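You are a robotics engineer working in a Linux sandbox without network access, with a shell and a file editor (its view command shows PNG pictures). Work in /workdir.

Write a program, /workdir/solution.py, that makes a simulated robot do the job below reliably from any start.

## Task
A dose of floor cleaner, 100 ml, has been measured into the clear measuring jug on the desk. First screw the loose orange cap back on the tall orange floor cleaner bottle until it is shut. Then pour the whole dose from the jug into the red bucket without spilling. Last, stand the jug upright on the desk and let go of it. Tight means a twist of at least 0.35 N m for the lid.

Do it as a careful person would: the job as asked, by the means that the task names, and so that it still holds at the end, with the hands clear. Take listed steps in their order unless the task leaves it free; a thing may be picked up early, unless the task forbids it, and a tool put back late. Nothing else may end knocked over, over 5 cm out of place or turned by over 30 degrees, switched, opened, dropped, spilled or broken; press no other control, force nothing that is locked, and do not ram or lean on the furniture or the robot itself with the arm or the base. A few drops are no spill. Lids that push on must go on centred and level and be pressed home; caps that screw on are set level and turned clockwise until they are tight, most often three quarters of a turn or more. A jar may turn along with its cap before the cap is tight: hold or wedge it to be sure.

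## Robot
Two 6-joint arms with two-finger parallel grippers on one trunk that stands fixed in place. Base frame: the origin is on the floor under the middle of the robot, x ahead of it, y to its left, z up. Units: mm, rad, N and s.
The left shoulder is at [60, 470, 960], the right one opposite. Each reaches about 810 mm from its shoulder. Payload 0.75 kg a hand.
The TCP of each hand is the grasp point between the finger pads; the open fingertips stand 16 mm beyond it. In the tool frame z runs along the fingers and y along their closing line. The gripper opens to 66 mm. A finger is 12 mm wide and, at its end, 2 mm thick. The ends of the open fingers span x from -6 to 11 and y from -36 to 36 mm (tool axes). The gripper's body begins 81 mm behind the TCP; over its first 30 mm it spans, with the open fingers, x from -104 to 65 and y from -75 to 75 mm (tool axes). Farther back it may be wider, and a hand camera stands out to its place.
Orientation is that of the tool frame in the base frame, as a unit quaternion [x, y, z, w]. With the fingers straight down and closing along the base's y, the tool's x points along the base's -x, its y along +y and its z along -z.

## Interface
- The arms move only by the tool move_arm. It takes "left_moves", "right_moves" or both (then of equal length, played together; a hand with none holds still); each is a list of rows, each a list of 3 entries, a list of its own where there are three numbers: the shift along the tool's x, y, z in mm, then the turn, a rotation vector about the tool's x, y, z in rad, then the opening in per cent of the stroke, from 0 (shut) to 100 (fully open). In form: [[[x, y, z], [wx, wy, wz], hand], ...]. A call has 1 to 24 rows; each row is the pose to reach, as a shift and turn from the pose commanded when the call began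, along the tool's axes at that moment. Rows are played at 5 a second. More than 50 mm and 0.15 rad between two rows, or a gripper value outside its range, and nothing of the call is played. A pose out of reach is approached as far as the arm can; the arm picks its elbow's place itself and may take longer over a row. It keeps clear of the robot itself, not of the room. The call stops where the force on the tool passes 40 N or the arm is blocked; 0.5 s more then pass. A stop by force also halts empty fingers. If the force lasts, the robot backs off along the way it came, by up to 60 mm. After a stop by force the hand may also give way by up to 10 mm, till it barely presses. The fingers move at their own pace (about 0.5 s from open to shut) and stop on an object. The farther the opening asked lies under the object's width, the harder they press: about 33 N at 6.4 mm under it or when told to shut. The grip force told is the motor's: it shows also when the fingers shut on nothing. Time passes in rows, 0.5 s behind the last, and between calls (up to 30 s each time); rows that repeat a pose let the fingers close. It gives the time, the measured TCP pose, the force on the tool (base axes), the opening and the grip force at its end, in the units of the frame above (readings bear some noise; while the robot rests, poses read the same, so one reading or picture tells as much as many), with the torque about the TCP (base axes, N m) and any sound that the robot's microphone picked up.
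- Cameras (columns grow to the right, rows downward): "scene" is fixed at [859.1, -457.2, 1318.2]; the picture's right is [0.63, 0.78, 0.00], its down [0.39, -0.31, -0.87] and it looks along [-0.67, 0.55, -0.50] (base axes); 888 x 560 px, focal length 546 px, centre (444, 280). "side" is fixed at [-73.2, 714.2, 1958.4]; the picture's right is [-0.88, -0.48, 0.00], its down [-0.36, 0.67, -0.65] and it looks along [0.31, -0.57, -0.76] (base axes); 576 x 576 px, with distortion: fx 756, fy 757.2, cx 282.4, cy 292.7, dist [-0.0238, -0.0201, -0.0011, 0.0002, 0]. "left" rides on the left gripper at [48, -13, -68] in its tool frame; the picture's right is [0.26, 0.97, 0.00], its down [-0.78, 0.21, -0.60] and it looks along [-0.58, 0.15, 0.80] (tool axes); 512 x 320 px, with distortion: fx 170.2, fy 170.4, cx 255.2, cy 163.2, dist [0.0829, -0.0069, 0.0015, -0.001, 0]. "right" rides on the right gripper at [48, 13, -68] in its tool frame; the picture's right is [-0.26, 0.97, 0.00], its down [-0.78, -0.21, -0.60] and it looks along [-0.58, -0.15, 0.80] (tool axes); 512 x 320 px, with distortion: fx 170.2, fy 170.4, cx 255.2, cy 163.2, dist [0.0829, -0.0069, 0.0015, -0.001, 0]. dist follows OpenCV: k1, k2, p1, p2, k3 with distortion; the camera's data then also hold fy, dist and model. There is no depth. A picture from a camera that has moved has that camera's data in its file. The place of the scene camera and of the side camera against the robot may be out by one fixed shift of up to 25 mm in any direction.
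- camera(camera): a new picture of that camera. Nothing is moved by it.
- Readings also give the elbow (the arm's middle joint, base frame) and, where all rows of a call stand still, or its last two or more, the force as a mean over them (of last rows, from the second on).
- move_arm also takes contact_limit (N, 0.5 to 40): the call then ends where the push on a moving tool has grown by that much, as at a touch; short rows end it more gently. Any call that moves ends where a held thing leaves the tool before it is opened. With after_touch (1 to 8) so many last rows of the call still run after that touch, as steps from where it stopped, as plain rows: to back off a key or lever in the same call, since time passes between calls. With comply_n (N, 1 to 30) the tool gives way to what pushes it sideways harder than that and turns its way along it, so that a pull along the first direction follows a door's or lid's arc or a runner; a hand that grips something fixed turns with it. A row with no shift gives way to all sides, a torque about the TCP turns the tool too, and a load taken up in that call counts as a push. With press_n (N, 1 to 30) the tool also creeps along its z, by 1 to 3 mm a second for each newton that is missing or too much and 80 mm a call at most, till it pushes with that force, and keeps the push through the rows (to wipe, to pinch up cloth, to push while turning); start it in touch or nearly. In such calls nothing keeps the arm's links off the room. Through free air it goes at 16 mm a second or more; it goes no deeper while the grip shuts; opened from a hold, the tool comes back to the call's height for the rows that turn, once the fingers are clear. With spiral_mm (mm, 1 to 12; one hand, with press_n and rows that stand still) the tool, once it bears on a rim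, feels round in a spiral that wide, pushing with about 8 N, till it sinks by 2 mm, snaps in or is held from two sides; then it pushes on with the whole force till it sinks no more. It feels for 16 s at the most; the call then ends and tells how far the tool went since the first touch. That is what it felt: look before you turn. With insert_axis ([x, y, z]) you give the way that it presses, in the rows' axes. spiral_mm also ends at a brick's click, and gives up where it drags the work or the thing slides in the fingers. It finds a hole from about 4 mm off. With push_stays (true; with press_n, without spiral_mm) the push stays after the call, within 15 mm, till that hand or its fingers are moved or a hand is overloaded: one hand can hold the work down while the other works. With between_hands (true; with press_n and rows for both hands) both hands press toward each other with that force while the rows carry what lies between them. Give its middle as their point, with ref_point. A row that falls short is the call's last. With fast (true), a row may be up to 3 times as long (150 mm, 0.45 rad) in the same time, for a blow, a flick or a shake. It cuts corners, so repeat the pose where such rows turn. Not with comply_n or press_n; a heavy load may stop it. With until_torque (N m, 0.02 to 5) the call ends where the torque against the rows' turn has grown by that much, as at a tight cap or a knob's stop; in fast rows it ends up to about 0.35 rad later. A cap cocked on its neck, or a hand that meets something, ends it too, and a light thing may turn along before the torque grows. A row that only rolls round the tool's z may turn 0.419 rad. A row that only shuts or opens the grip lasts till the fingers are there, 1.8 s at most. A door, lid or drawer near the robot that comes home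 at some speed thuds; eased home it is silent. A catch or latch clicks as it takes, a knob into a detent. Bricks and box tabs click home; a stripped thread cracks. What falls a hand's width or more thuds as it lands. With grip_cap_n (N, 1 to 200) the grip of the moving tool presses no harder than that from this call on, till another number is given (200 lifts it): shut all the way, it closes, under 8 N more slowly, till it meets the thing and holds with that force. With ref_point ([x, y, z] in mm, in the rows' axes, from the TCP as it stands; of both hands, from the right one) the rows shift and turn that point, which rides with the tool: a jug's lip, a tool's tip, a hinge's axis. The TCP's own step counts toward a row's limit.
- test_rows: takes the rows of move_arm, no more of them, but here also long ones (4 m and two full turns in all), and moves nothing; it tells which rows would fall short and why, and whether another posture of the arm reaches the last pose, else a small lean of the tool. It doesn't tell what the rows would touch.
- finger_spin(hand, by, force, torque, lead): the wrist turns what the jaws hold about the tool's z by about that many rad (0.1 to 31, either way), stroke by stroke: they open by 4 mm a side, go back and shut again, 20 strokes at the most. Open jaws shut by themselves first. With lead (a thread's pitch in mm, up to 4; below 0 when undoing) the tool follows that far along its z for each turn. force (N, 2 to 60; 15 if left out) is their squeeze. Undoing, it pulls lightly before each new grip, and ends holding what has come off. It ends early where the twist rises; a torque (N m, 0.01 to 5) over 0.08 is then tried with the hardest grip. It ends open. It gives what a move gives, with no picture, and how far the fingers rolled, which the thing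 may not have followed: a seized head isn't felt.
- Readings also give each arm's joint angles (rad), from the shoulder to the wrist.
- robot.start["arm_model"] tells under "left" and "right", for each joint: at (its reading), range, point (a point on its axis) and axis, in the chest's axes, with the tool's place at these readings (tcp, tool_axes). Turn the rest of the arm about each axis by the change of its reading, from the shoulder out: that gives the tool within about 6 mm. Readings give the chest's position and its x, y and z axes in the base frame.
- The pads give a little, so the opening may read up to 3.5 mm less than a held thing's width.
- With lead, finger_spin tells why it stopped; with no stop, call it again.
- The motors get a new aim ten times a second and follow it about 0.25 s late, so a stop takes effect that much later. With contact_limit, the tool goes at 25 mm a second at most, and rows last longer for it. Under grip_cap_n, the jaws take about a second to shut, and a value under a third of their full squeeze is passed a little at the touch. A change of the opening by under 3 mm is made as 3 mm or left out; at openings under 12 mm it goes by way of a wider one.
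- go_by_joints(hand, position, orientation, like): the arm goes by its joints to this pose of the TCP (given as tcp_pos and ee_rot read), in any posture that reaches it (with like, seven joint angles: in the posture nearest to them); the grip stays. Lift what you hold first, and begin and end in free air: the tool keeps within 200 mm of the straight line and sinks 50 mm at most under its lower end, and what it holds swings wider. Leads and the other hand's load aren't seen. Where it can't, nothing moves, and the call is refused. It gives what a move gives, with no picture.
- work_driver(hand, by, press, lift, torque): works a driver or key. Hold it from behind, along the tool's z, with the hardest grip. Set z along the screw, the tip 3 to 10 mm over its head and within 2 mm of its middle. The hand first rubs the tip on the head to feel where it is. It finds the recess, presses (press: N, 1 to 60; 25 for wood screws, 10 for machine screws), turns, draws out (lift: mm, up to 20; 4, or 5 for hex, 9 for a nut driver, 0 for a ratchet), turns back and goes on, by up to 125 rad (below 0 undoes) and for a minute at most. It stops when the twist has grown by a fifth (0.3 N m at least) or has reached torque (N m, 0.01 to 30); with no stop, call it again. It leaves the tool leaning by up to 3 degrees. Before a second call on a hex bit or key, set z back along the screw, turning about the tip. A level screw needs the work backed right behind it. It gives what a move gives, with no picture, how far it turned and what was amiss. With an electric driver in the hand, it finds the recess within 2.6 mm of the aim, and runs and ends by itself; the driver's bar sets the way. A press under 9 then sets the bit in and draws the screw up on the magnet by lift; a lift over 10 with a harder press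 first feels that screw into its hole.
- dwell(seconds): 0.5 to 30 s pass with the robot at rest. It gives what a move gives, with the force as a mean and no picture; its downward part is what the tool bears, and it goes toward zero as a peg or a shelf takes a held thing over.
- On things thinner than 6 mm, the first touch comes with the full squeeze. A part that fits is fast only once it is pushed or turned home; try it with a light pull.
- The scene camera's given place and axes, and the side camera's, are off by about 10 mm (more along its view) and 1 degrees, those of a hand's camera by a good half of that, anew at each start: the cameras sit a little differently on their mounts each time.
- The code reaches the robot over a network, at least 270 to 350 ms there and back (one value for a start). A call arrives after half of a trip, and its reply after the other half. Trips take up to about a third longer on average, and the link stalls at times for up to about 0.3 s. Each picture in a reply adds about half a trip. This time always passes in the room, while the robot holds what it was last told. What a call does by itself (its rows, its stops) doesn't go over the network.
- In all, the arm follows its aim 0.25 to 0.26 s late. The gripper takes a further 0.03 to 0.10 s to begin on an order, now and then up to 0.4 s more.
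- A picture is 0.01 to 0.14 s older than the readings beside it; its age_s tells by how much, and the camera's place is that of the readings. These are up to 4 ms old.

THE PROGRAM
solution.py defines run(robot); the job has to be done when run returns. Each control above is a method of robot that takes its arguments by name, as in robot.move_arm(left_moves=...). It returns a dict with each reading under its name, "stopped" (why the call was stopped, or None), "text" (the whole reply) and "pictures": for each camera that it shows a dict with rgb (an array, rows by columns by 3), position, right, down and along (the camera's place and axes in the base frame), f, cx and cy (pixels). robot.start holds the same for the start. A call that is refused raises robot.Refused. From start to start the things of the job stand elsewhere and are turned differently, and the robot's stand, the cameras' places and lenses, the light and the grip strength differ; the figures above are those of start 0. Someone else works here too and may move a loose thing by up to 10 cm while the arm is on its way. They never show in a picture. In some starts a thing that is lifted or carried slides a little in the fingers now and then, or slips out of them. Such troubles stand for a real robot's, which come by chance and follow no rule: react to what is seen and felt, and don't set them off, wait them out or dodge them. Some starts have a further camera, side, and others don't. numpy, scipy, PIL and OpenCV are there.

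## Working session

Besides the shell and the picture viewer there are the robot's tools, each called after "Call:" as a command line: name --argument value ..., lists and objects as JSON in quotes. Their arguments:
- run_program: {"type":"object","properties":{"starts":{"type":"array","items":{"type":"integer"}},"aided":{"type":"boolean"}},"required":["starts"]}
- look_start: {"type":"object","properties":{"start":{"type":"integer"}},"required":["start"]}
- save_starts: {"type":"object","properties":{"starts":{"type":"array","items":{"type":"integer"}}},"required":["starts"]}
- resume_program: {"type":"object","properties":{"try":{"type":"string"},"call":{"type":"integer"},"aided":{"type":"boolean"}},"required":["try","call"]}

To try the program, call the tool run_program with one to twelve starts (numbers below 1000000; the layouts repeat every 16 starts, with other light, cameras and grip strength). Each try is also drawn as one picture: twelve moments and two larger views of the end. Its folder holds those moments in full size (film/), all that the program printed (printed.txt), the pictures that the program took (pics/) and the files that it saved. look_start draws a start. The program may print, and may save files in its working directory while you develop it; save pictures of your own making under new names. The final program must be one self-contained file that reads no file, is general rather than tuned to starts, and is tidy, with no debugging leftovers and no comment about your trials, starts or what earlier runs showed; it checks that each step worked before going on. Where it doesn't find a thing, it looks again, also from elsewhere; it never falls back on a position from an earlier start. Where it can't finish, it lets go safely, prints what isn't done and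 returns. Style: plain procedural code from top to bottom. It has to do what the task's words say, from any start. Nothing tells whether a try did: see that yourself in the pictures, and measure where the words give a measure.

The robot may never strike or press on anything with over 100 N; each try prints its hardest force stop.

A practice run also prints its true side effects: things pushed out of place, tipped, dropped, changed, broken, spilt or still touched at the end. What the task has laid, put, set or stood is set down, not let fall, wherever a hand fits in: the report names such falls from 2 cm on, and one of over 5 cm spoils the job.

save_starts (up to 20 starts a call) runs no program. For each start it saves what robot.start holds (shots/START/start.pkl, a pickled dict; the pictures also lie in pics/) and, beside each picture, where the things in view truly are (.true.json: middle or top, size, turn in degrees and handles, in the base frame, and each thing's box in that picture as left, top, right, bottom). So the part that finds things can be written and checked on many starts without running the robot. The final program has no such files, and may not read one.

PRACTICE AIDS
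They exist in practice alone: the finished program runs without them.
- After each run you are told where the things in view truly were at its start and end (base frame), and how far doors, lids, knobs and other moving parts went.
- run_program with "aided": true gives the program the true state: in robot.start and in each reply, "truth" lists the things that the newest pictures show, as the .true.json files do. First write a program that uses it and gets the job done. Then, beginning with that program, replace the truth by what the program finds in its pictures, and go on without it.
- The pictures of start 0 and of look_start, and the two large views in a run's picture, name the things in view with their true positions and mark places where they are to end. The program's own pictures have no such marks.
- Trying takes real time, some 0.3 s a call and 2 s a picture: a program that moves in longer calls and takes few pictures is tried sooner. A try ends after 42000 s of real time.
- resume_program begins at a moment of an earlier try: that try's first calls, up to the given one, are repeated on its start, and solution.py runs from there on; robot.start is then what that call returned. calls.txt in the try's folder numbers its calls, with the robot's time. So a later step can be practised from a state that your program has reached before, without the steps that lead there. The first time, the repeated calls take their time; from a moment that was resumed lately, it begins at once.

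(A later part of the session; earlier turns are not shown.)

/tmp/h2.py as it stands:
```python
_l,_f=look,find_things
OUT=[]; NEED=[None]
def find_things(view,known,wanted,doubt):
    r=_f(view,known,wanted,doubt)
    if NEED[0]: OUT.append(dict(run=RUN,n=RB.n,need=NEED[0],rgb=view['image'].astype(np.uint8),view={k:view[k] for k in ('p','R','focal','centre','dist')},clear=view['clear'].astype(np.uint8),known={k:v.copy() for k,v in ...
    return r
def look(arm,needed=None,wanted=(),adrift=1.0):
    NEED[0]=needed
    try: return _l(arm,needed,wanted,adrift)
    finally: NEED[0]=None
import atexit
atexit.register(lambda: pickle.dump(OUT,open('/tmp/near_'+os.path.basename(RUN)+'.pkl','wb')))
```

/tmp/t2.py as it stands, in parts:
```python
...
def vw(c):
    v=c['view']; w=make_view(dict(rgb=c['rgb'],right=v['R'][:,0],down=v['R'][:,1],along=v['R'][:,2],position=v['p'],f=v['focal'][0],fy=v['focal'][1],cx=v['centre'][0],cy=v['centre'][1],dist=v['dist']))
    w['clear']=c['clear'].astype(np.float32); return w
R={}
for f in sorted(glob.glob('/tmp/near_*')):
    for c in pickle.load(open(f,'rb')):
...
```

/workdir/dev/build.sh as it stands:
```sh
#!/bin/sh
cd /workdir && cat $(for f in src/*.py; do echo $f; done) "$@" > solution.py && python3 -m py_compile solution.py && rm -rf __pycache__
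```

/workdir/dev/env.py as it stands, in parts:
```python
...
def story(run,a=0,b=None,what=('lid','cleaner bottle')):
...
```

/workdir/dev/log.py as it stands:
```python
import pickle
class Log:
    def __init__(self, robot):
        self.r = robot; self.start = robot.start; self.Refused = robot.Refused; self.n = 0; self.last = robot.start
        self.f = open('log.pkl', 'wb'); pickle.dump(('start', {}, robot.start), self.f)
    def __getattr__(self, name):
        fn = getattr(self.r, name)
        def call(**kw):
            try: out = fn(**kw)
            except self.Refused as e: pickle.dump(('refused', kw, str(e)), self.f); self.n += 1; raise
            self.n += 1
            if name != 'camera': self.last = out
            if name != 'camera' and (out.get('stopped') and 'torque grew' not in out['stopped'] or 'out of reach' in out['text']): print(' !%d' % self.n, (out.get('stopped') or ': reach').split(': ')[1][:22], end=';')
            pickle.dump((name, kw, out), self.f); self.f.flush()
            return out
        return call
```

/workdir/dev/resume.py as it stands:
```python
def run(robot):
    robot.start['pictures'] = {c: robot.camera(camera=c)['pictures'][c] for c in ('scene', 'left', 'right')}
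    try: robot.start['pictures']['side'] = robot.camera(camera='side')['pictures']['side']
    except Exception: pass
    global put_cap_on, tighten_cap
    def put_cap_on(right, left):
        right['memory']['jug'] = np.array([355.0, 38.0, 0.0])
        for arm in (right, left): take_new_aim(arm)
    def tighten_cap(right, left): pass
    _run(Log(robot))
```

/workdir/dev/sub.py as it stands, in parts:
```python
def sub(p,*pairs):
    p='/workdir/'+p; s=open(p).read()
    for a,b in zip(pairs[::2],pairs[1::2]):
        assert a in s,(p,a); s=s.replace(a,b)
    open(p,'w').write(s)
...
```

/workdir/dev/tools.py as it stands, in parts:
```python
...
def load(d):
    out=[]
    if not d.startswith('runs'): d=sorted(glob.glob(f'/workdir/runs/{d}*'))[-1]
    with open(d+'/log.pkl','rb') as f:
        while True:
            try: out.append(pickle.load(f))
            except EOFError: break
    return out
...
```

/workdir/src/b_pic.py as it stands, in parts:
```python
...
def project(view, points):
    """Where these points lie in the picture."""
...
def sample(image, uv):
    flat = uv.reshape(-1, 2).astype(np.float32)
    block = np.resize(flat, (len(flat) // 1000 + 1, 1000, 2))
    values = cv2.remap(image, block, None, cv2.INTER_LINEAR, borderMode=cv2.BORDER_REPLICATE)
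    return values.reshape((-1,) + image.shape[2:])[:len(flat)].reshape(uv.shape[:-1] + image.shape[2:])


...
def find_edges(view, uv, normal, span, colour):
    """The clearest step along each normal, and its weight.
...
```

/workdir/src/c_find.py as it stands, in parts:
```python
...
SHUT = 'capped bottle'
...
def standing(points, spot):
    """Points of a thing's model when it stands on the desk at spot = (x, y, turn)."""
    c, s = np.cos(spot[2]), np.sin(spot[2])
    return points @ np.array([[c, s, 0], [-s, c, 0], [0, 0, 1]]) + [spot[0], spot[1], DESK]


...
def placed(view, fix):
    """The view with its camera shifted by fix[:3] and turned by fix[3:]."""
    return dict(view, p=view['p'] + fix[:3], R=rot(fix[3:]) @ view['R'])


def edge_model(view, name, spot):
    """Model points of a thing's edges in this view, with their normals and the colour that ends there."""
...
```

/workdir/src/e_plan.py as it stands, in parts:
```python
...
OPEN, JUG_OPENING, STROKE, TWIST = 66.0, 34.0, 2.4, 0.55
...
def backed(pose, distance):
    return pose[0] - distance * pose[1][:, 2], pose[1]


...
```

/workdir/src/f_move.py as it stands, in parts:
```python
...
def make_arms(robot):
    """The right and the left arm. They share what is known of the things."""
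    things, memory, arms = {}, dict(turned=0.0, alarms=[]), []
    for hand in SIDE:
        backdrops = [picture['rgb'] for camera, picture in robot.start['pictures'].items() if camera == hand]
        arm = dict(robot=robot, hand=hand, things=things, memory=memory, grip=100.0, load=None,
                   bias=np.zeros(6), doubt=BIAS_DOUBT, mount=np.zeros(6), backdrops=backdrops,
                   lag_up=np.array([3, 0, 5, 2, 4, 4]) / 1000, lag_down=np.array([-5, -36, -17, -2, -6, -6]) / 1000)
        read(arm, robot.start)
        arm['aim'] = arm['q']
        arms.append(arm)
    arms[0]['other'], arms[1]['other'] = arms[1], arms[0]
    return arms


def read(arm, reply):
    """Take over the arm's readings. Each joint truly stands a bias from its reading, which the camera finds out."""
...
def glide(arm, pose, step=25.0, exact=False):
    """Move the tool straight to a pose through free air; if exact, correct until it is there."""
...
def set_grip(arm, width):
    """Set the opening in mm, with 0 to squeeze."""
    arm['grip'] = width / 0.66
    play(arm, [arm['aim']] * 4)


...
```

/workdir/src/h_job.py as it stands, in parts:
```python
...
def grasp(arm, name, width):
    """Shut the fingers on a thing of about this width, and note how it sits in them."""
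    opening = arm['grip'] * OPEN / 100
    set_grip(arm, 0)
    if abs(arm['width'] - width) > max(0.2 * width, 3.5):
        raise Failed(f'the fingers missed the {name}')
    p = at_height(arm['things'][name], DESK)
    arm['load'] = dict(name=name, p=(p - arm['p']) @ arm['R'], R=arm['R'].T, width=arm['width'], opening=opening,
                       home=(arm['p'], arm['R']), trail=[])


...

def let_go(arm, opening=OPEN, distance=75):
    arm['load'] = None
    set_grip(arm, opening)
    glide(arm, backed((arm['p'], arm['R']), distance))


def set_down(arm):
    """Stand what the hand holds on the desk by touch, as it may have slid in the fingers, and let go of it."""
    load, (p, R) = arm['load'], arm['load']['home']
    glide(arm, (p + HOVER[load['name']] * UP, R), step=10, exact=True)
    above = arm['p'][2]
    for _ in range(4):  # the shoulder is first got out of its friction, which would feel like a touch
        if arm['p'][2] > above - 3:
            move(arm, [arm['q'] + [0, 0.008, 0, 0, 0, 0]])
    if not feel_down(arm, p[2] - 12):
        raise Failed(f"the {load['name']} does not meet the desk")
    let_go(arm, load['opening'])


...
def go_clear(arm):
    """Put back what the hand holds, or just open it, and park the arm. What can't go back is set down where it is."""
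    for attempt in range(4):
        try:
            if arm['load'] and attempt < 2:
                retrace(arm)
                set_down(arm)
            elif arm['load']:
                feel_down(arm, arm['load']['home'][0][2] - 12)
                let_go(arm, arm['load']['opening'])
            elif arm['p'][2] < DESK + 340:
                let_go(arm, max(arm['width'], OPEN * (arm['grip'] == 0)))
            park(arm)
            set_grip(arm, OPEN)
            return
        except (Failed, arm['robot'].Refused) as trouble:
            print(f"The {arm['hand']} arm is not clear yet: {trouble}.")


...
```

Call:
resume_program --try "042_start5009" --call 188

```text
start 5009: the program ran to its end; ended at 627 s after 141 calls; force stops 0; side effects: none; picture: runs/046_start5009/film.png
truly, at the start (base frame, mm): cleaner bottle middle [357.0, -79.0, 854.0], turned 162.0 degrees; measuring jug middle [345.0, 40.0, 802.0], turned 180.0 degrees; bucket middle [414.0, 252.0, 862.0], turned -179.0 degrees; office desk top [400.0, 80.0, 730.0], turned -90.0 degrees; bucket handle middle [411.0, 376.0, 968.0], turned to 93.0 degrees (shut 93.0, open -93.0); keyboard print key middle [431.0, -474.0, 746.0], slid to -0.0 (shut 0.0, open 2.0); keyboard mail key middle [428.0, -526.0, 746.0], slid to -0.0 (shut 0.0, open 2.0); keyboard save key middle [435.0, -422.0, 746.0], slid to -0.0 (shut 0.0, open 2.0); keyboard m key middle [457.0, -477.0, 746.0], slid to -0.0 (shut 0.0, open 2.0); keyboard n key middle [458.0, -458.0, 746.0], slid to -0.0 (shut 0.0, open 2.0); keyboard back key middle [455.0, -506.0, 746.0], slid to -0.0 (shut 0.0, open 2.0); keyboard b key middle [460.0, -439.0, 746.0], slid to -0.0 (shut 0.0, open 2.0); keyboard enter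 key middle [453.0, -534.0, 746.0], slid to -0.0 (shut 0.0, open 2.0); keyboard v key middle [461.0, -420.0, 746.0], slid to -0.0 (shut 0.0, open 2.0); keyboard space key middle [438.0, -370.0, 746.0], slid to -0.0 (shut 0.0, open 2.0); keyboard c key middle [462.0, -401.0, 746.0], slid to -0.0 (shut 0.0, open 2.0)
truly, at the end (base frame, mm): cleaner bottle middle [359.0, -103.0, 854.0], turned 159.0 degrees; measuring jug middle [358.0, 27.0, 802.0], turned 166.0 degrees; bucket middle [453.0, 204.0, 862.0], turned -171.0 degrees; office desk top [400.0, 80.0, 730.0], turned -90.0 degrees; bucket handle middle [434.0, 327.0, 968.0], turned to 93.0 degrees (shut 93.0, open -93.0); lid middle [359.0, -103.0, 970.0], turned -69.0 degrees
truly, parts that move: bucket handle turns from 93 (shut) to -93 (open) degrees: 93 at the start, 93 to 93 on the way, 93 at the end; keyboard print key slides from 0 (shut) to 2 (open) mm: -0 at the start, -0 to -0 on the way, -0 at the end; keyboard mail key slides from 0 (shut) to 2 (open) mm: -0 at the start, -0 to -0 on the way, -0 at the end; keyboard save key slides from 0 (shut) to 2 (open) mm: -0 at the start, -0 to -0 on the way, -0 at the end; keyboard m key slides from 0 (shut) to 2 (open) mm: -0 at the start, -0 to -0 on the way, -0 at the end; keyboard n key slides from 0 (shut) to 2 (open) mm: -0 at the start, -0 to -0 on the way, -0 at the end; keyboard back key slides from 0 (shut) to 2 (open) mm: -0 at the start, -0 to -0 on the way, -0 at the end; keyboard b key slides from 0 (shut) to 2 (open) mm: -0 at the start, -0 to -0 on the way, -0 at the end
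 capped bottle#20 w38.4; f12; jug#76 w5.3; -4/0.025 -5/0.030 -5/0.022 -6/0.005 2/-0.020 -14/-0.050 f17;The cap is tight, the dose is in the bucket and the jug stands on the desk.
```

Call:
resume_program --try "042_start5002" --call 207 --aided true

```text
start 5002: the program ran to its end; ended at 638 s after 134 calls; force stops 1, the hardest at 40 N; side effects: bucket tipped; bucket on the floor; bucket was pushed out of place; bucket/bail was changed; jug is still touched; picture: runs/047_start5002/film.png
truly, at the start (base frame, mm): cleaner bottle middle [446.0, -123.0, 854.0], turned -101.0 degrees; measuring jug middle [345.0, 40.0, 802.0], turned 180.0 degrees; bucket middle [400.0, 240.0, 862.0], turned -90.0 degrees; office desk top [400.0, 80.0, 730.0], turned -90.0 degrees; bucket handle middle [276.0, 240.0, 968.0], turned to 93.0 degrees (shut 93.0, open -93.0); keyboard print key middle [431.0, -474.0, 746.0], slid to -0.0 (shut 0.0, open 2.0); keyboard mail key middle [428.0, -526.0, 746.0], slid to -0.0 (shut 0.0, open 2.0); keyboard save key middle [435.0, -422.0, 746.0], slid to -0.0 (shut 0.0, open 2.0); keyboard m key middle [457.0, -477.0, 746.0], slid to -0.0 (shut 0.0, open 2.0); keyboard n key middle [458.0, -458.0, 746.0], slid to -0.0 (shut 0.0, open 2.0); keyboard back key middle [455.0, -506.0, 746.0], slid to -0.0 (shut 0.0, open 2.0); keyboard b key middle [460.0, -439.0, 746.0], slid to -0.0 (shut 0.0, open 2.0); keyboard enter key middle [453.0, -534.0, 746.0], slid to -0.0 (shut 0.0, open 2.0); keyboard v key middle [461.0, -420.0, 746.0], slid to -0.0 (shut 0.0, open 2.0); keyboard space key middle [438.0, -370.0, 746.0], slid to -0.0 (shut 0.0, open 2.0); keyboard c key middle [462.0, -401.0, 746.0], slid to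 -0.0 (shut 0.0, open 2.0)
truly, at the end (base frame, mm): cleaner bottle middle [438.0, -119.0, 854.0], turned -17.0 degrees; measuring jug middle [234.0, 469.0, 1126.0], turned -29.0 degrees; bucket middle [133.0, 295.0, 140.0], turned -152.0 degrees; office desk top [400.0, 80.0, 730.0], turned -90.0 degrees; lid middle [438.0, -119.0, 970.0], turned -50.0 degrees
truly, parts that move: bucket handle turns from 93 (shut) to -93 (open) degrees: 93 at the start, 93 to 93 on the way, 93 at the end; keyboard print key slides from 0 (shut) to 2 (open) mm: -0 at the start, -0 to -0 on the way, -0 at the end; keyboard mail key slides from 0 (shut) to 2 (open) mm: -0 at the start, -0 to -0 on the way, -0 at the end; keyboard save key slides from 0 (shut) to 2 (open) mm: -0 at the start, -0 to -0 on the way, -0 at the end; keyboard m key slides from 0 (shut) to 2 (open) mm: -0 at the start, -0 to -0 on the way, -0 at the end; keyboard n key slides from 0 (shut) to 2 (open) mm: -0 at the start, -0 to -0 on the way, -0 at the end; keyboard back key slides from 0 (shut) to 2 (open) mm: -0 at the start, -0 to -0 on the way, -0 at the end; keyboard b key slides from 0 (shut) to 2 (open) mm: -0 at the start, -0 to -0 on the way, -0 at the end
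 !27 the force on the tool ;Trouble in pouring the dose: the left arm was stopped on its way.
 jug#67 w0.0;Trouble in pouring the dose: the fingers missed the jug.
Trouble in pouring the dose: the bucket and the jug cannot be found.
Trouble in pouring the dose: the bucket and the jug cannot be found.
Trouble in pouring the dose: the bucket and the jug cannot be found.
Not done: pouring the dose; standing the jug on the desk
```

```bash
cd /workdir && python3 - <<'E'
exec(open('/workdir/dev/env.py').read())
story('runs/047_start5002',0,78,('measuring jug','bucket'))
E
```

```text
0 R0 [250,-455,1175] [0,0,0] q2 1.62 w66  jug [268,5,799] y-173.0 t12 buc [400,240,862] y-90.0 t0
1 R0 [250,-455,1175] [5,2,1] q2 1.62 w66  jug [268,5,799] y-173.0 t12 buc [400,240,862] y-90.0 t0
2 L0 [246,448,1172] [-1,-1,-8] q2 1.66 w66  jug [268,5,799] y-173.0 t12 buc [400,240,862] y-90.0 t0
3 cam s jug [268,5,799] y-173.0 t12 buc [400,240,862] y-90.0 t0
4 cam s jug [268,5,799] y-173.0 t12 buc [400,240,862] y-90.0 t0
5 R19 [337,-180,1120] [-11,-11,-8] q2 1.34 w66  jug [268,5,799] y-173.0 t12 buc [400,240,862] y-90.0 t0
6 cam r jug [268,5,799] y-173.0 t12 buc [400,240,862] y-90.0 t0
7 R10 [238,-119,1122] [6,16,11] q2 1.37 w66  jug [268,5,799] y-173.0 t12 buc [400,240,862] y-90.0 t0
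8 cam r jug [268,5,799] y-173.0 t12 buc [400,240,862] y-90.0 t0
9 R13 [243,-118,1121] [-8,-12,-10] q2 1.35 w66  jug [268,5,799] y-173.0 t12 buc [400,240,862] y-90.0 t0
10 cam r jug [268,5,799] y-173.0 t12 buc [400,240,862] y-90.0 t0
11 R16 [241,-117,1122] [-3,-9,-5] q2 1.34 w66  jug [268,5,799] y-173.0 t12 buc [400,240,862] y-90.0 t0
12 cam r jug [268,5,799] y-173.0 t12 buc [400,240,862] y-90.0 t0
13 R12 [317,-167,1122] [10,13,8] q2 1.35 w66  jug [268,5,799] y-173.0 t12 buc [400,240,862] y-90.0 t0
14 cam r jug [268,5,799] y-173.0 t12 buc [400,240,862] y-90.0 t0
15 R19 [245,-446,1177] [10,3,10] q2 1.63 w66  jug [268,5,799] y-173.0 t12 buc [400,240,862] y-90.0 t0
16 L24 [235,108,1120] [-5,12,-8] q2 1.34 w66  jug [268,5,799] y-173.0 t12 buc [400,240,862] y-90.0 t0
17 cam l jug [268,5,799] y-173.0 t12 buc [400,240,862] y-90.0 t0
18 L10 [237,112,1122] [6,-14,8] q2 1.38 w66  jug [268,5,799] y-173.0 t12 buc [400,240,862] y-90.0 t0
19 cam l jug [268,5,799] y-173.0 t12 buc [400,240,862] y-90.0 t0
20 L4 [238,112,1122] [6,-14,9] q2 1.38 w34  jug [268,5,799] y-173.0 t12 buc [400,240,862] y-90.0 t0
21 L16 [238,40,951] [1,-2,6] q2 1.47 w34  jug [268,5,799] y-173.0 t12 buc [400,240,862] y-90.0 t0
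22 cam s jug [268,5,799] y-173.0 t12 buc [400,240,862] y-90.0 t0
23 cam s jug [268,5,799] y-173.0 t12 buc [400,240,862] y-90.0 t0
24 cam l jug [268,5,799] y-173.0 t12 buc [400,240,862] y-90.0 t0
25 L4 [243,38,886] [1,-3,5] q2 1.57 w34  jug [268,5,799] y-173.0 t12 buc [400,240,862] y-90.0 t0
26 cam l jug [268,5,799] y-173.0 t12 buc [400,240,862] y-90.0 t0
27 L3 [240,30,882] [-4,7,1] q2 1.57 w34 STOP jug [269,-4,799] y-172.0 t15 buc [400,240,862] y-90.0 t0
28 R4 [243,-446,1176] [1,0,3] q2 1.64 w66  jug [269,-4,799] y-172.0 t15 buc [400,240,862] y-90.0 t0
29 L4 [241,30,883] [-2,4,0] q2 1.57 w34  jug [271,-4,800] y-172.0 t14 buc [400,240,862] y-90.0 t0
30 L4 [238,36,951] [1,0,-8] q2 1.49 w34  jug [269,-4,799] y-172.0 t15 buc [400,240,862] y-90.0 t0
31 L24 [292,389,1156] [10,-4,6] q2 1.63 w34  jug [269,-4,799] y-172.0 t15 buc [400,240,862] y-90.0 t0
32 L7 [244,448,1170] [7,-1,6] q2 1.67 w34  jug [269,-4,799] y-172.0 t15 buc [400,240,862] y-90.0 t0
33 L4 [244,448,1169] [7,0,4] q2 1.67 w66  jug [269,-4,799] y-172.0 t15 buc [400,240,862] y-90.0 t0
34 cam s jug [269,-4,799] y-172.0 t15 buc [400,240,862] y-90.0 t0
35 cam s jug [269,-4,799] y-172.0 t15 buc [400,240,862] y-90.0 t0
36 R18 [350,-203,1118] [-10,-10,-10] q2 1.35 w66  jug [269,-4,799] y-172.0 t15 buc [400,240,862] y-90.0 t0
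37 cam r jug [269,-4,799] y-172.0 t15 buc [400,240,862] y-90.0 t0
38 R11 [244,-116,1116] [7,13,9] q2 1.36 w66  jug [269,-4,799] y-172.0 t15 buc [400,240,862] y-90.0 t0
39 cam r jug [269,-4,799] y-172.0 t15 buc [400,240,862] y-90.0 t0
40 R12 [247,-117,1122] [-7,-11,-9] q2 1.33 w66  jug [269,-4,799] y-172.0 t15 buc [400,240,862] y-90.0 t0
41 cam r jug [269,-4,799] y-172.0 t15 buc [400,240,862] y-90.0 t0
42 R16 [243,-118,1123] [-3,-11,-7] q2 1.33 w66  jug [269,-4,799] y-172.0 t15 buc [400,240,862] y-90.0 t0
43 cam r jug [269,-4,799] y-172.0 t15 buc [400,240,862] y-90.0 t0
44 R12 [318,-167,1120] [7,11,7] q2 1.34 w66  jug [269,-4,799] y-172.0 t15 buc [400,240,862] y-90.0 t0
45 cam r jug [269,-4,799] y-172.0 t15 buc [400,240,862] y-90.0 t0
46 R8 [271,-97,1122] [9,15,10] q2 1.47 w66  jug [269,-4,799] y-172.0 t15 buc [400,240,862] y-90.0 t0
47 cam r jug [269,-4,799] y-172.0 t15 buc [400,240,862] y-90.0 t0
48 R13 [347,-308,1123] [12,8,7] q2 1.50 w66  jug [269,-4,799] y-172.0 t15 buc [400,240,862] y-90.0 t0
49 cam r jug [269,-4,799] y-172.0 t15 buc [400,240,862] y-90.0 t0
50 R13 [245,-445,1178] [8,2,9] q2 1.62 w66  jug [269,-4,799] y-172.0 t15 buc [400,240,862] y-90.0 t0
51 L24 [231,107,1129] [-2,5,-2] q2 1.36 w66  jug [269,-4,799] y-172.0 t15 buc [400,240,862] y-90.0 t0
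52 cam l jug [269,-4,799] y-172.0 t15 buc [400,240,862] y-90.0 t0
53 L10 [239,109,1123] [6,-14,8] q2 1.39 w66  jug [269,-4,799] y-172.0 t15 buc [400,240,862] y-90.0 t0
54 cam l jug [269,-4,799] y-172.0 t15 buc [400,240,862] y-90.0 t0
55 L4 [239,109,1123] [2,-4,-1] q2 1.39 w34  jug [269,-4,799] y-172.0 t15 buc [400,240,862] y-90.0 t0
56 L15 [239,22,941] [1,-1,4] q2 1.39 w34  jug [269,-4,799] y-172.0 t15 buc [400,240,862] y-90.0 t0
57 cam s jug [269,-4,799] y-172.0 t15 buc [400,240,862] y-90.0 t0
58 cam l jug [269,-4,799] y-172.0 t15 buc [400,240,862] y-90.0 t0
59 L4 [241,21,885] [1,-3,7] q2 1.49 w34  jug [269,-4,799] y-172.0 t15 buc [400,240,862] y-90.0 t0
60 L2 [242,22,884] [2,-6,0] q2 1.49 w34  jug [269,-4,799] y-172.0 t15 buc [400,240,862] y-90.0 t0
61 L2 [242,24,882] [4,-15,4] q2 1.50 w34  jug [269,-4,799] y-172.0 t15 buc [400,240,862] y-90.0 t0
62 L2 [244,24,885] [-2,6,-6] q2 1.49 w34  jug [269,-4,799] y-172.0 t15 buc [400,240,862] y-90.0 t0
63 cam l jug [269,-4,799] y-172.0 t15 buc [400,240,862] y-90.0 t0
64 L3 [248,20,856] [0,-4,5] q2 1.51 w34  jug [269,0,800] y-167.0 t17 buc [400,240,862] y-90.0 t0
65 L2 [247,21,853] [1,-1,4] q2 1.51 w34  jug [269,2,800] y-165.0 t18 buc [400,240,862] y-90.0 t0
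66 L4 [246,20,842] [1,-4,6] q2 1.51 w34  jug [268,7,799] y-160.0 t19 buc [400,240,862] y-90.0 t0
67 L4 [245,22,840] [1,-2,5] q2 1.52 w0  jug [268,7,799] y-160.0 t19 buc [400,240,862] y-90.0 t0
68 R4 [243,-446,1177] [4,-1,2] q2 1.63 w66  jug [268,7,799] y-160.0 t19 buc [400,240,862] y-90.0 t0
69 L4 [245,21,839] [-1,0,5] q2 1.52 w57  jug [266,14,800] y-151.0 t23 buc [400,240,862] y-90.0 t0
70 L4 [238,26,902] [0,-2,-11] q2 1.46 w60  jug [262,21,862] y-151.0 t24 buc [400,240,862] y-90.0 t0
71 L24 [303,374,1146] [10,-5,5] q2 1.63 w60  jug [310,393,1103] y-57.0 t18 buc [133,294,140] y-151.0 t91
72 L8 [244,450,1168] [8,-2,6] q2 1.68 w60  jug [238,469,1126] y-29.0 t19 buc [133,294,140] y-151.0 t91
73 L4 [243,450,1168] [8,-1,3] q2 1.68 w60  jug [237,469,1126] y-29.0 t19 buc [133,294,140] y-151.0 t91
74 cam s jug [237,469,1125] y-29.0 t19 buc [133,294,140] y-151.0 t91
75 cam s jug [237,469,1125] y-29.0 t19 buc [133,294,140] y-151.0 t91
76 R18 [345,-196,1121] [-12,-11,-12] q2 1.34 w66  jug [236,469,1125] y-29.0 t19 buc [133,294,140] y-151.0 t91
77 cam r jug [236,469,1125] y-29.0 t19 buc [133,294,140] y-151.0 t91
```

View /workdir/runs/047_start5002/film.png

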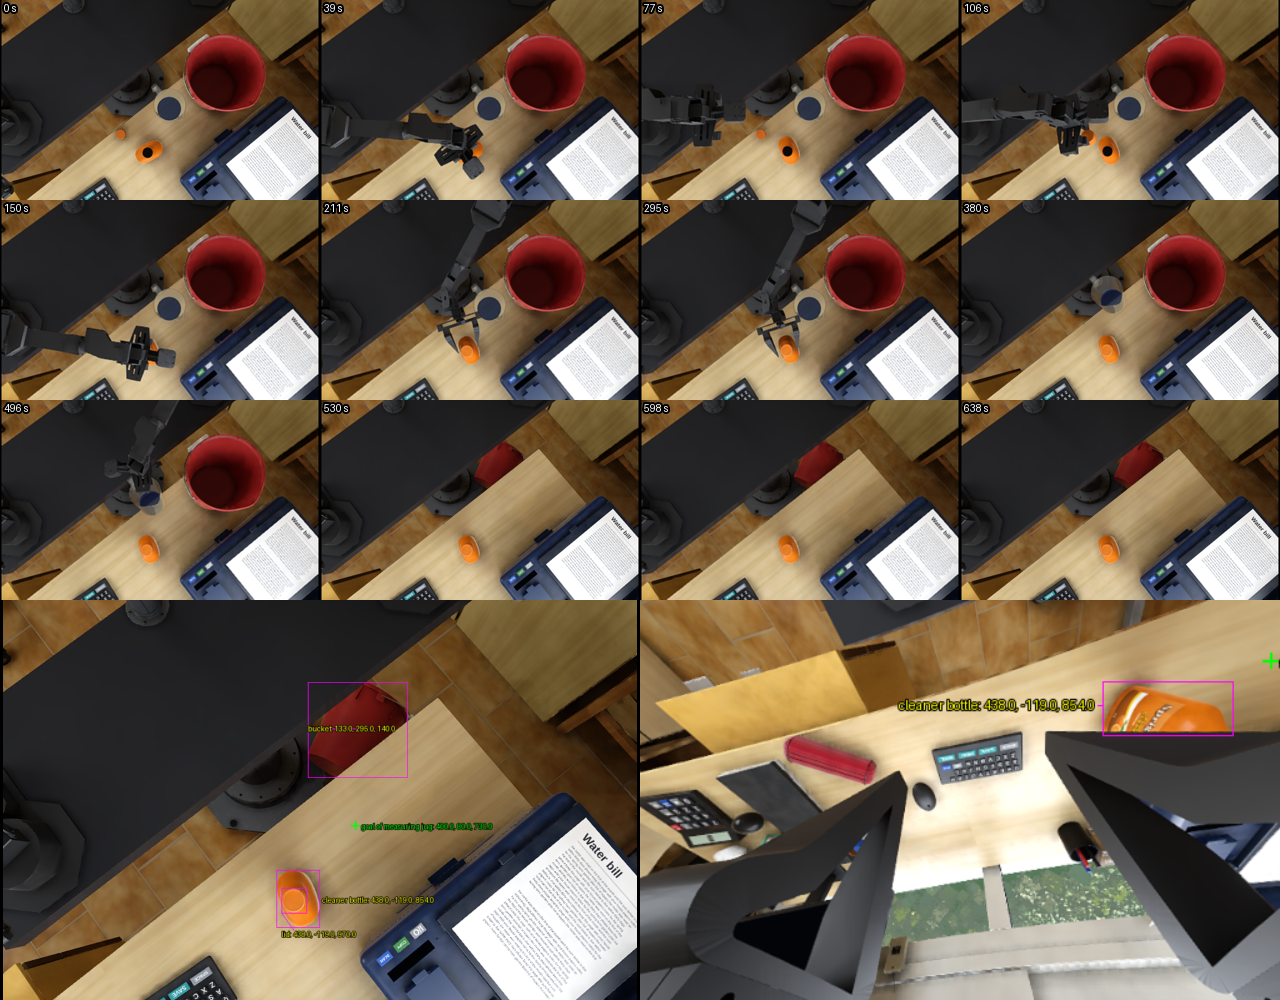

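```bash
cd /workdir; sed -n 196,208p runs/042_start5002/calls.txt | tr '\n' ';'; echo; python3 - <<'E'
exec(open('/workdir/dev/env.py').read())
story('runs/044_start5002',213,223,('measuring jug',))
L=load('runs/044_start5002')
for i in range(214,222): print(i,L[i][0],L[i][2].get('t'))
kw=L[219][1]['left_moves']; print(np.round([r[0] for r in kw]).tolist())
# all logged slip-outs
for run in sorted(glob.glob('runs/0[1-4]*')):
    try: L=load(run)
    except Exception: continue
    for i,(n,kw,o) in enumerate(L):
        if n=='move_arm' and 'left the tool' in (o['stopped'] or ''): print(run,i,o['stopped'][:150],len(kw.get('left_moves') or kw.get('right_moves')))
E
python3 dev/trace.py runs/047_start5002 'RB.start["pictures"]=RB.L[0][2]["pictures"]
def put_cap_on(right,left):
    right["memory"]["jug"]=np.array([355.,38,0]); take_new_aim(right); take_new_aim(left)
def tighten_cap(r,l): pass
looks(17,63)' | cut -c1-170
```

```text
196 352.1 s move_arm;197 352.6 s camera;198 355.9 s move_arm;199 356.2 s camera;200 356.8 s camera;201 360.0 s move_arm;202 361.6 s move_arm;203 363.7 s move_arm;204 365.6 s move_arm;205 371.3 s move_arm;206 373.1 s move_arm;207 374.8 s move_arm;208 375.2 s camera;
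213 L5 [322,-6,843] [1,-3,6] q2 1.31 w34  jug [345,40,802] y180.0 t0
214 L4 [322,-5,841] [-5,7,5] q2 1.31 w4  jug [349,38,803] y176.0 t1
215 cam l jug [349,38,803] y176.0 t1
216 L11 [322,-4,873] [-1,0,-11] q2 1.27 w4  jug [348,40,836] y176.0 t1
217 cam s jug [348,40,836] y176.0 t1
218 cam l jug [348,40,836] y176.0 t1
219 L24 [302,-5,1086] [-14,23,-16] q2 0.71 w4  jug [328,28,1041] y163.0 t10
220 L1 [302,-5,1087] [-12,22,-16] q2 0.71 w4  jug [329,28,1041] y163.0 t10
221 cam s jug [329,28,1041] y163.0 t10
222 cam l jug [329,28,1041] y163.0 t10
214 move_arm 372.9
215 camera None
216 move_arm 376.6
217 camera None
218 camera None
219 move_arm 383.4
220 move_arm 384.4
221 camera None
[[-2.0, -5.0, -12.0], [-4.0, -8.0, -23.0], [-6.0, -11.0, -35.0], [-7.0, -14.0, -43.0], [-8.0, -17.0, -51.0], [-9.0, -20.0, -60.0], [-10.0, -23.0, -68.0], [-11.0, -26.0, -76.0], [-12.0, -29.0, -84.0], [-13.0, -25.0, -93.0], [-14.0, -22.0, -102.0], [-15.0, -20.0, -112.0], [-16.0, -18.0, -121.0], [-17.0, -15.0, -130.0], [-18.0, -13.0, -139.0], [-20.0, -10.0, -147.0], [-21.0, -8.0, -156.0], [-22.0, -5.0, -165.0], [-23.0, -3.0, -174.0], [-24.0, 0.0, -183.0], [-25.0, -1.0, -163.0], [-26.0, 1.0, -172.0], [-28.0, 4.0, -180.0], [-30.0, 6.0, -189.0]]
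runs/019_start2 22 stopped in row 9 (right hand): the held thing left the tool; the commanded pose is now the measured one 9
runs/026_start2 2 stopped in row 5 (right hand): the held thing left the tool; the commanded pose is now the measured one 24
runs/035_start14 210 stopped in row 23 (left hand): the held thing left the tool; the commanded pose is now the measured one 24
runs/037_start18 65 stopped in row 9 (right hand): the held thing left the tool; the commanded pose is now the measured one 24
runs/039_start106 26 stopped in row 1 (right hand): the held thing left the tool; the commanded pose is now the measured one 2
17 l  fix [ 1 -2 -2] [-9 36 46] b [-15   3   5  31   2  37] buc[-1 -3] cap jug[ 8 -5]-0.00
19 l  fix [ 0 -1  0] [ 0 -2  0] b [-15   5   4  30   0  37] buc[-1 -2] cap jug[ 7 -4]-0.03
24 l jug fix [-1 -2  0] [-3 -2 -3] b [-11   6   3  29  -3  38] cap jug[ 9 -2]-0.04
26 l jug fix [0 0 2] [1 2 0] b [-11   3   2  30   2  37] jug[ 9 -2]-0.01
Trouble in pouring the dose: the left arm was stopped on its way.
37 r  fix [-12   1   1] [-5  2 -1] b [ 10   0   8  14 -18  -3] buc[-4 -8] cap jug[ 8 -4]-0.46
39 r  fix [-2  0  1] [ 7  1 -2] b [ 12  -2   8  17 -21   1] buc[-3 -6] cap jug[10 -3]0.75
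41 r  fix [ 2 -1 -1] [5 2 0] b [  8  -2  10  22 -26  -3] buc[-3 -4] cap jug[ 9 -2]0.12
43 r  fix [ 1  0 -1] [-2  4 -2] b [  6   0  11  25 -25  -2] buc[-5 -5] cap jug[ 8 -2]0.13
45 r  fix [-1  1  0] [-4 -4  3] b [  8   0  12  20 -26  -4] buc[-3 -5] cap jug[ 7 -3]0.06
47 r  fix [ 0 -2  1] [ 7 -2  0] b [  7  -3  13  22 -31  -4] buc[-3 -2] cap jug[9 0]0.06
49 r  fix [-2  1 -1] [-6  0  0] b [ 11  -3  16  16 -31  -2] buc[-3 -3] cap jug[10  0]0.07
52 l  fix [ 1  0 -1] [2 1 7] b [-13   3   6  29   1  42] buc[-2 -2] cap jug[11 -4]0.05
54 l  fix [0 0 0] [ 0 -2 -1] b [-13   3   5  27   0  41] buc[-1 -2] cap jug[10 -5]0.07
58 l jug fix [ 0 -2 -2] [-2  3 -1] b [-12   9   3  31  -4  41] cap jug[11 -1]0.09
63 l jug fix [0 0 2] [-2  0  0] b [-12   6   4  32  -3  40] jug[12 -2]0.08
end: past
```

View /workdir/dev/v.png

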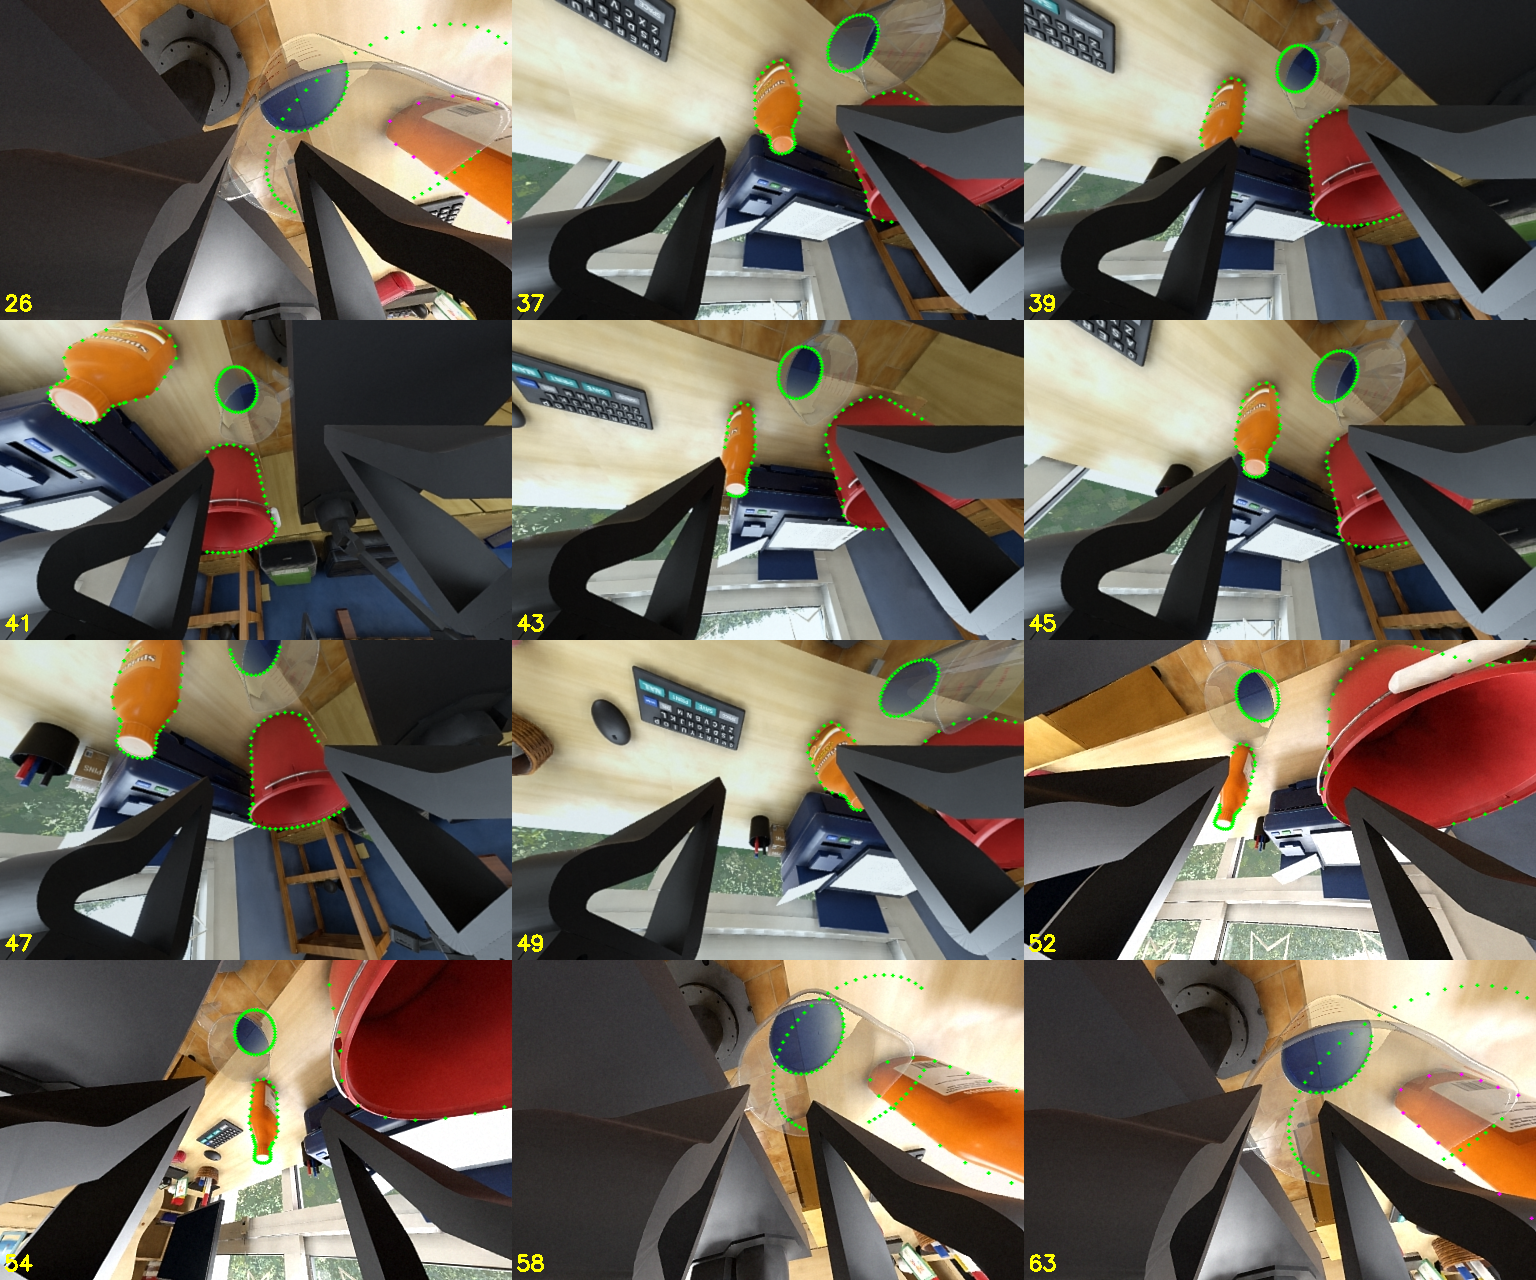

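```bash
cd /workdir && python3 - <<'E'
exec(open('/workdir/dev/sub.py').read())
sub('src/f_move.py',"    arm['grip'] = width / 0.66\n","    arm['grip'], arm['opening'] = width / 0.66, width or arm['opening']\n","grip=100.0, load=None,","grip=100.0, opening=OPEN, load=None,")
sub('src/h_job.py',"    opening = arm['grip'] * OPEN / 100\n","",
"""width=arm['width'], opening=opening,
                       home=(arm['p'], arm['R']), trail=[])""","""width=arm['width'],
                       home=(arm['p'], arm['R']), trail=[])""",
'''def let_go(arm, opening=OPEN, distance=75):
    arm['load'] = None
    set_grip(arm, opening)
    glide(arm, backed((arm['p'], arm['R']), distance))
''','''def let_go(arm):
    """Open the fingers only as wide as they came in, so that they push and wedge nothing, and draw them back."""
    arm['load'] = None
    set_grip(arm, arm['opening'])
    glide(arm, backed((arm['p'], arm['R']), 75))
''',"let_go(arm, load['opening'])","let_go(arm)","let_go(arm, arm['load']['opening'])","let_go(arm)","let_go(arm, max(arm['width'], OPEN * (arm['grip'] == 0)))","let_go(arm)")
E
grep -n "let_go\|opening" src/*.py | cut -c1-140; dev/build.sh dev/log.py dev/wrap.py dev/resume.py
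cat > /tmp/t8.py <<'E'
exec(open('/tmp/t2.py').read().split('R={}')[0])
C=[c for f in sorted(glob.glob('/tmp/near_*')) for c in pickle.load(open(f,'rb')) if c['need']=='jug']
for c in C:
    if 'shut' in c['known']: c['known'][SHUT]=c['known'].pop('shut')
    v=vw(c); fx,_,s=find_things(v,c['known'],(),c['doubt'])
    if 'jug' not in s: print(c['run'],c['n'],'lost'); continue
    w=placed(v,fx); pts,nr,col=edge_model(w,'jug',s['jug'])[-1]; uv=project(w,standing(pts,s['jug'])); e,wt=find_edges(v,uv,nr,3,col)
    m=np.abs(((uv-e)*nr).sum(1)); cl=sample(v['clear'],uv).mean()
    print(c['run'][-3:],'%.2f/%.2f'%(((m<2.3)&(wt>0)).mean()/cl,(wt*(m<1.2)).mean()/cl),end='; ')
E
python3 dev/trace.py runs/047_start5002 "$(cat /tmp/h2.py)
def put_cap_on(right,left):
    right['memory']['jug']=np.array([355.,38,0]); take_new_aim(right); take_new_aim(left)
def tighten_cap(r,l): pass" >/dev/null; python3 /tmp/t8.py
```

```text
src/f_move.py:11:        arm = dict(robot=robot, hand=hand, things=things, memory=memory, grip=100.0, opening=OPEN, load=None,
src/f_move.py:146:    """Set the opening in mm, with 0 to squeeze."""
src/f_move.py:147:    arm['grip'], arm['opening'] = width / 0.66, width or arm['opening']
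src/h_job.py:18:def let_go(arm):
src/h_job.py:21:    set_grip(arm, arm['opening'])
src/h_job.py:35:    let_go(arm)
src/h_job.py:182:    let_go(right)
src/h_job.py:313:                let_go(arm)
src/h_job.py:315:                let_go(arm)
100 0.77/0.70; 100 0.93/0.71; 101 0.87/0.70; 101 0.94/0.90; 102 0.63/0.57; 102 0.72/0.52; 102 0.72/0.54; 102 0.78/0.68; 103 0.53/0.30; 103 0.38/0.19; 104 0.70/0.61; 104 0.91/0.71; 104 0.74/0.67; 104 0.98/0.83; 105 0.85/0.76; 105 0.95/0.92; 106 0.76/0.40; 106 0.94/0.84; 107 0.46/0.21; 107 0.28/0.10; 108 0.76/0.72; 108 0.96/0.80; 109 0.89/0.84; 109 0.99/0.93; 110 0.58/0.40; 110 0.84/0.61; 111 0.71/0.62; 111 0.94/0.62; 112 0.90/0.81; 112 0.98/0.91; 113 0.73/0.61; 113 0.71/0.66; 114 0.80/0.68; 114 0.98/0.82; 115 0.63/0.40; 115 0.77/0.59; 007 0.71/0.52; 007 0.72/0.64; 007 0.96/0.90; 002 0.20/0.06; 002 0.36/0.09; 002 0.27/0.05; 002 0.27/0.05; 
```

Call:
resume_program --try "042_start5002" --call 207 --aided true

```text
start 5002: the program ran to its end; ended at 549 s after 82 calls; force stops 0; side effects: none; picture: runs/048_start5002/film.png
truly, at the start (base frame, mm): cleaner bottle middle [446.0, -123.0, 854.0], turned -101.0 degrees; measuring jug middle [345.0, 40.0, 802.0], turned 180.0 degrees; bucket middle [400.0, 240.0, 862.0], turned -90.0 degrees; office desk top [400.0, 80.0, 730.0], turned -90.0 degrees; bucket handle middle [276.0, 240.0, 968.0], turned to 93.0 degrees (shut 93.0, open -93.0); keyboard print key middle [431.0, -474.0, 746.0], slid to -0.0 (shut 0.0, open 2.0); keyboard mail key middle [428.0, -526.0, 746.0], slid to -0.0 (shut 0.0, open 2.0); keyboard save key middle [435.0, -422.0, 746.0], slid to -0.0 (shut 0.0, open 2.0); keyboard m key middle [457.0, -477.0, 746.0], slid to -0.0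 (shut 0.0, open 2.0); keyboard n key middle [458.0, -458.0, 746.0], slid to -0.0 (shut 0.0, open 2.0); keyboard back key middle [455.0, -506.0, 746.0], slid to -0.0 (shut 0.0, open 2.0); keyboard b key middle [460.0, -439.0, 746.0], slid to -0.0 (shut 0.0, open 2.0); keyboard enter key middle [453.0, -534.0, 746.0], slid to -0.0 (shut 0.0, open 2.0); keyboard v key middle [461.0, -420.0, 746.0], slid to -0.0 (shut 0.0, open 2.0); keyboard space key middle [438.0, -370.0, 746.0], slid to -0.0 (shut 0.0, open 2.0); keyboard c key middle [462.0, -401.0, 746.0], slid to -0.0 (shut 0.0, open 2.0)
truly, at the end (base frame, mm): cleaner bottle middle [438.0, -119.0, 854.0], turned -17.0 degrees; measuring jug middle [344.0, 52.0, 802.0], turned 171.0 degrees; bucket middle [400.0, 240.0, 862.0], turned -90.0 degrees; office desk top [400.0, 80.0, 730.0], turned -90.0 degrees; bucket handle middle [276.0, 240.0, 968.0], turned to 93.0 degrees (shut 93.0, open -93.0); lid middle [438.0, -119.0, 970.0], turned -50.0 degrees
truly, parts that move: bucket handle turns from 93 (shut) to -93 (open) degrees: 93 at the start, 93 to 93 on the way, 93 at the end; keyboard print key slides from 0 (shut) to 2 (open) mm: -0 at the start, -0 to -0 on the way, -0 at the end; keyboard mail key slides from 0 (shut) to 2 (open) mm: -0 at the start, -0 to -0 on the way, -0 at the end; keyboard save key slides from 0 (shut) to 2 (open) mm: -0 at the start, -0 to -0 on the way, -0 at the end; keyboard m key slides from 0 (shut) to 2 (open) mm: -0 at the start, -0 to -0 on the way, -0 at the end; keyboard n key slides from 0 (shut) to 2 (open) mm: -0 at the start, -0 to -0 on the way, -0 at the end; keyboard back key slides from 0 (shut) to 2 (open) mm: -0 at the start, -0 to -0 on the way, -0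 at the end; keyboard b key slides from 0 (shut) to 2 (open) mm: -0 at the start, -0 to -0 on the way, -0 at the end
 jug#25 w2.7; -14/-0.008 -13/0.020 -8/0.071 -3/0.043 6/0.013 29/-0.051 f32;The cap is tight, the dose is in the bucket and the jug stands on the desk.
```

```bash
cd /workdir; rm -rf dev/src_v2; cp -r src dev/src_v2; awk 'length>120' src/*.py; dev/build.sh dev/log.py dev/wrap.py
```

```text
(no output)
```

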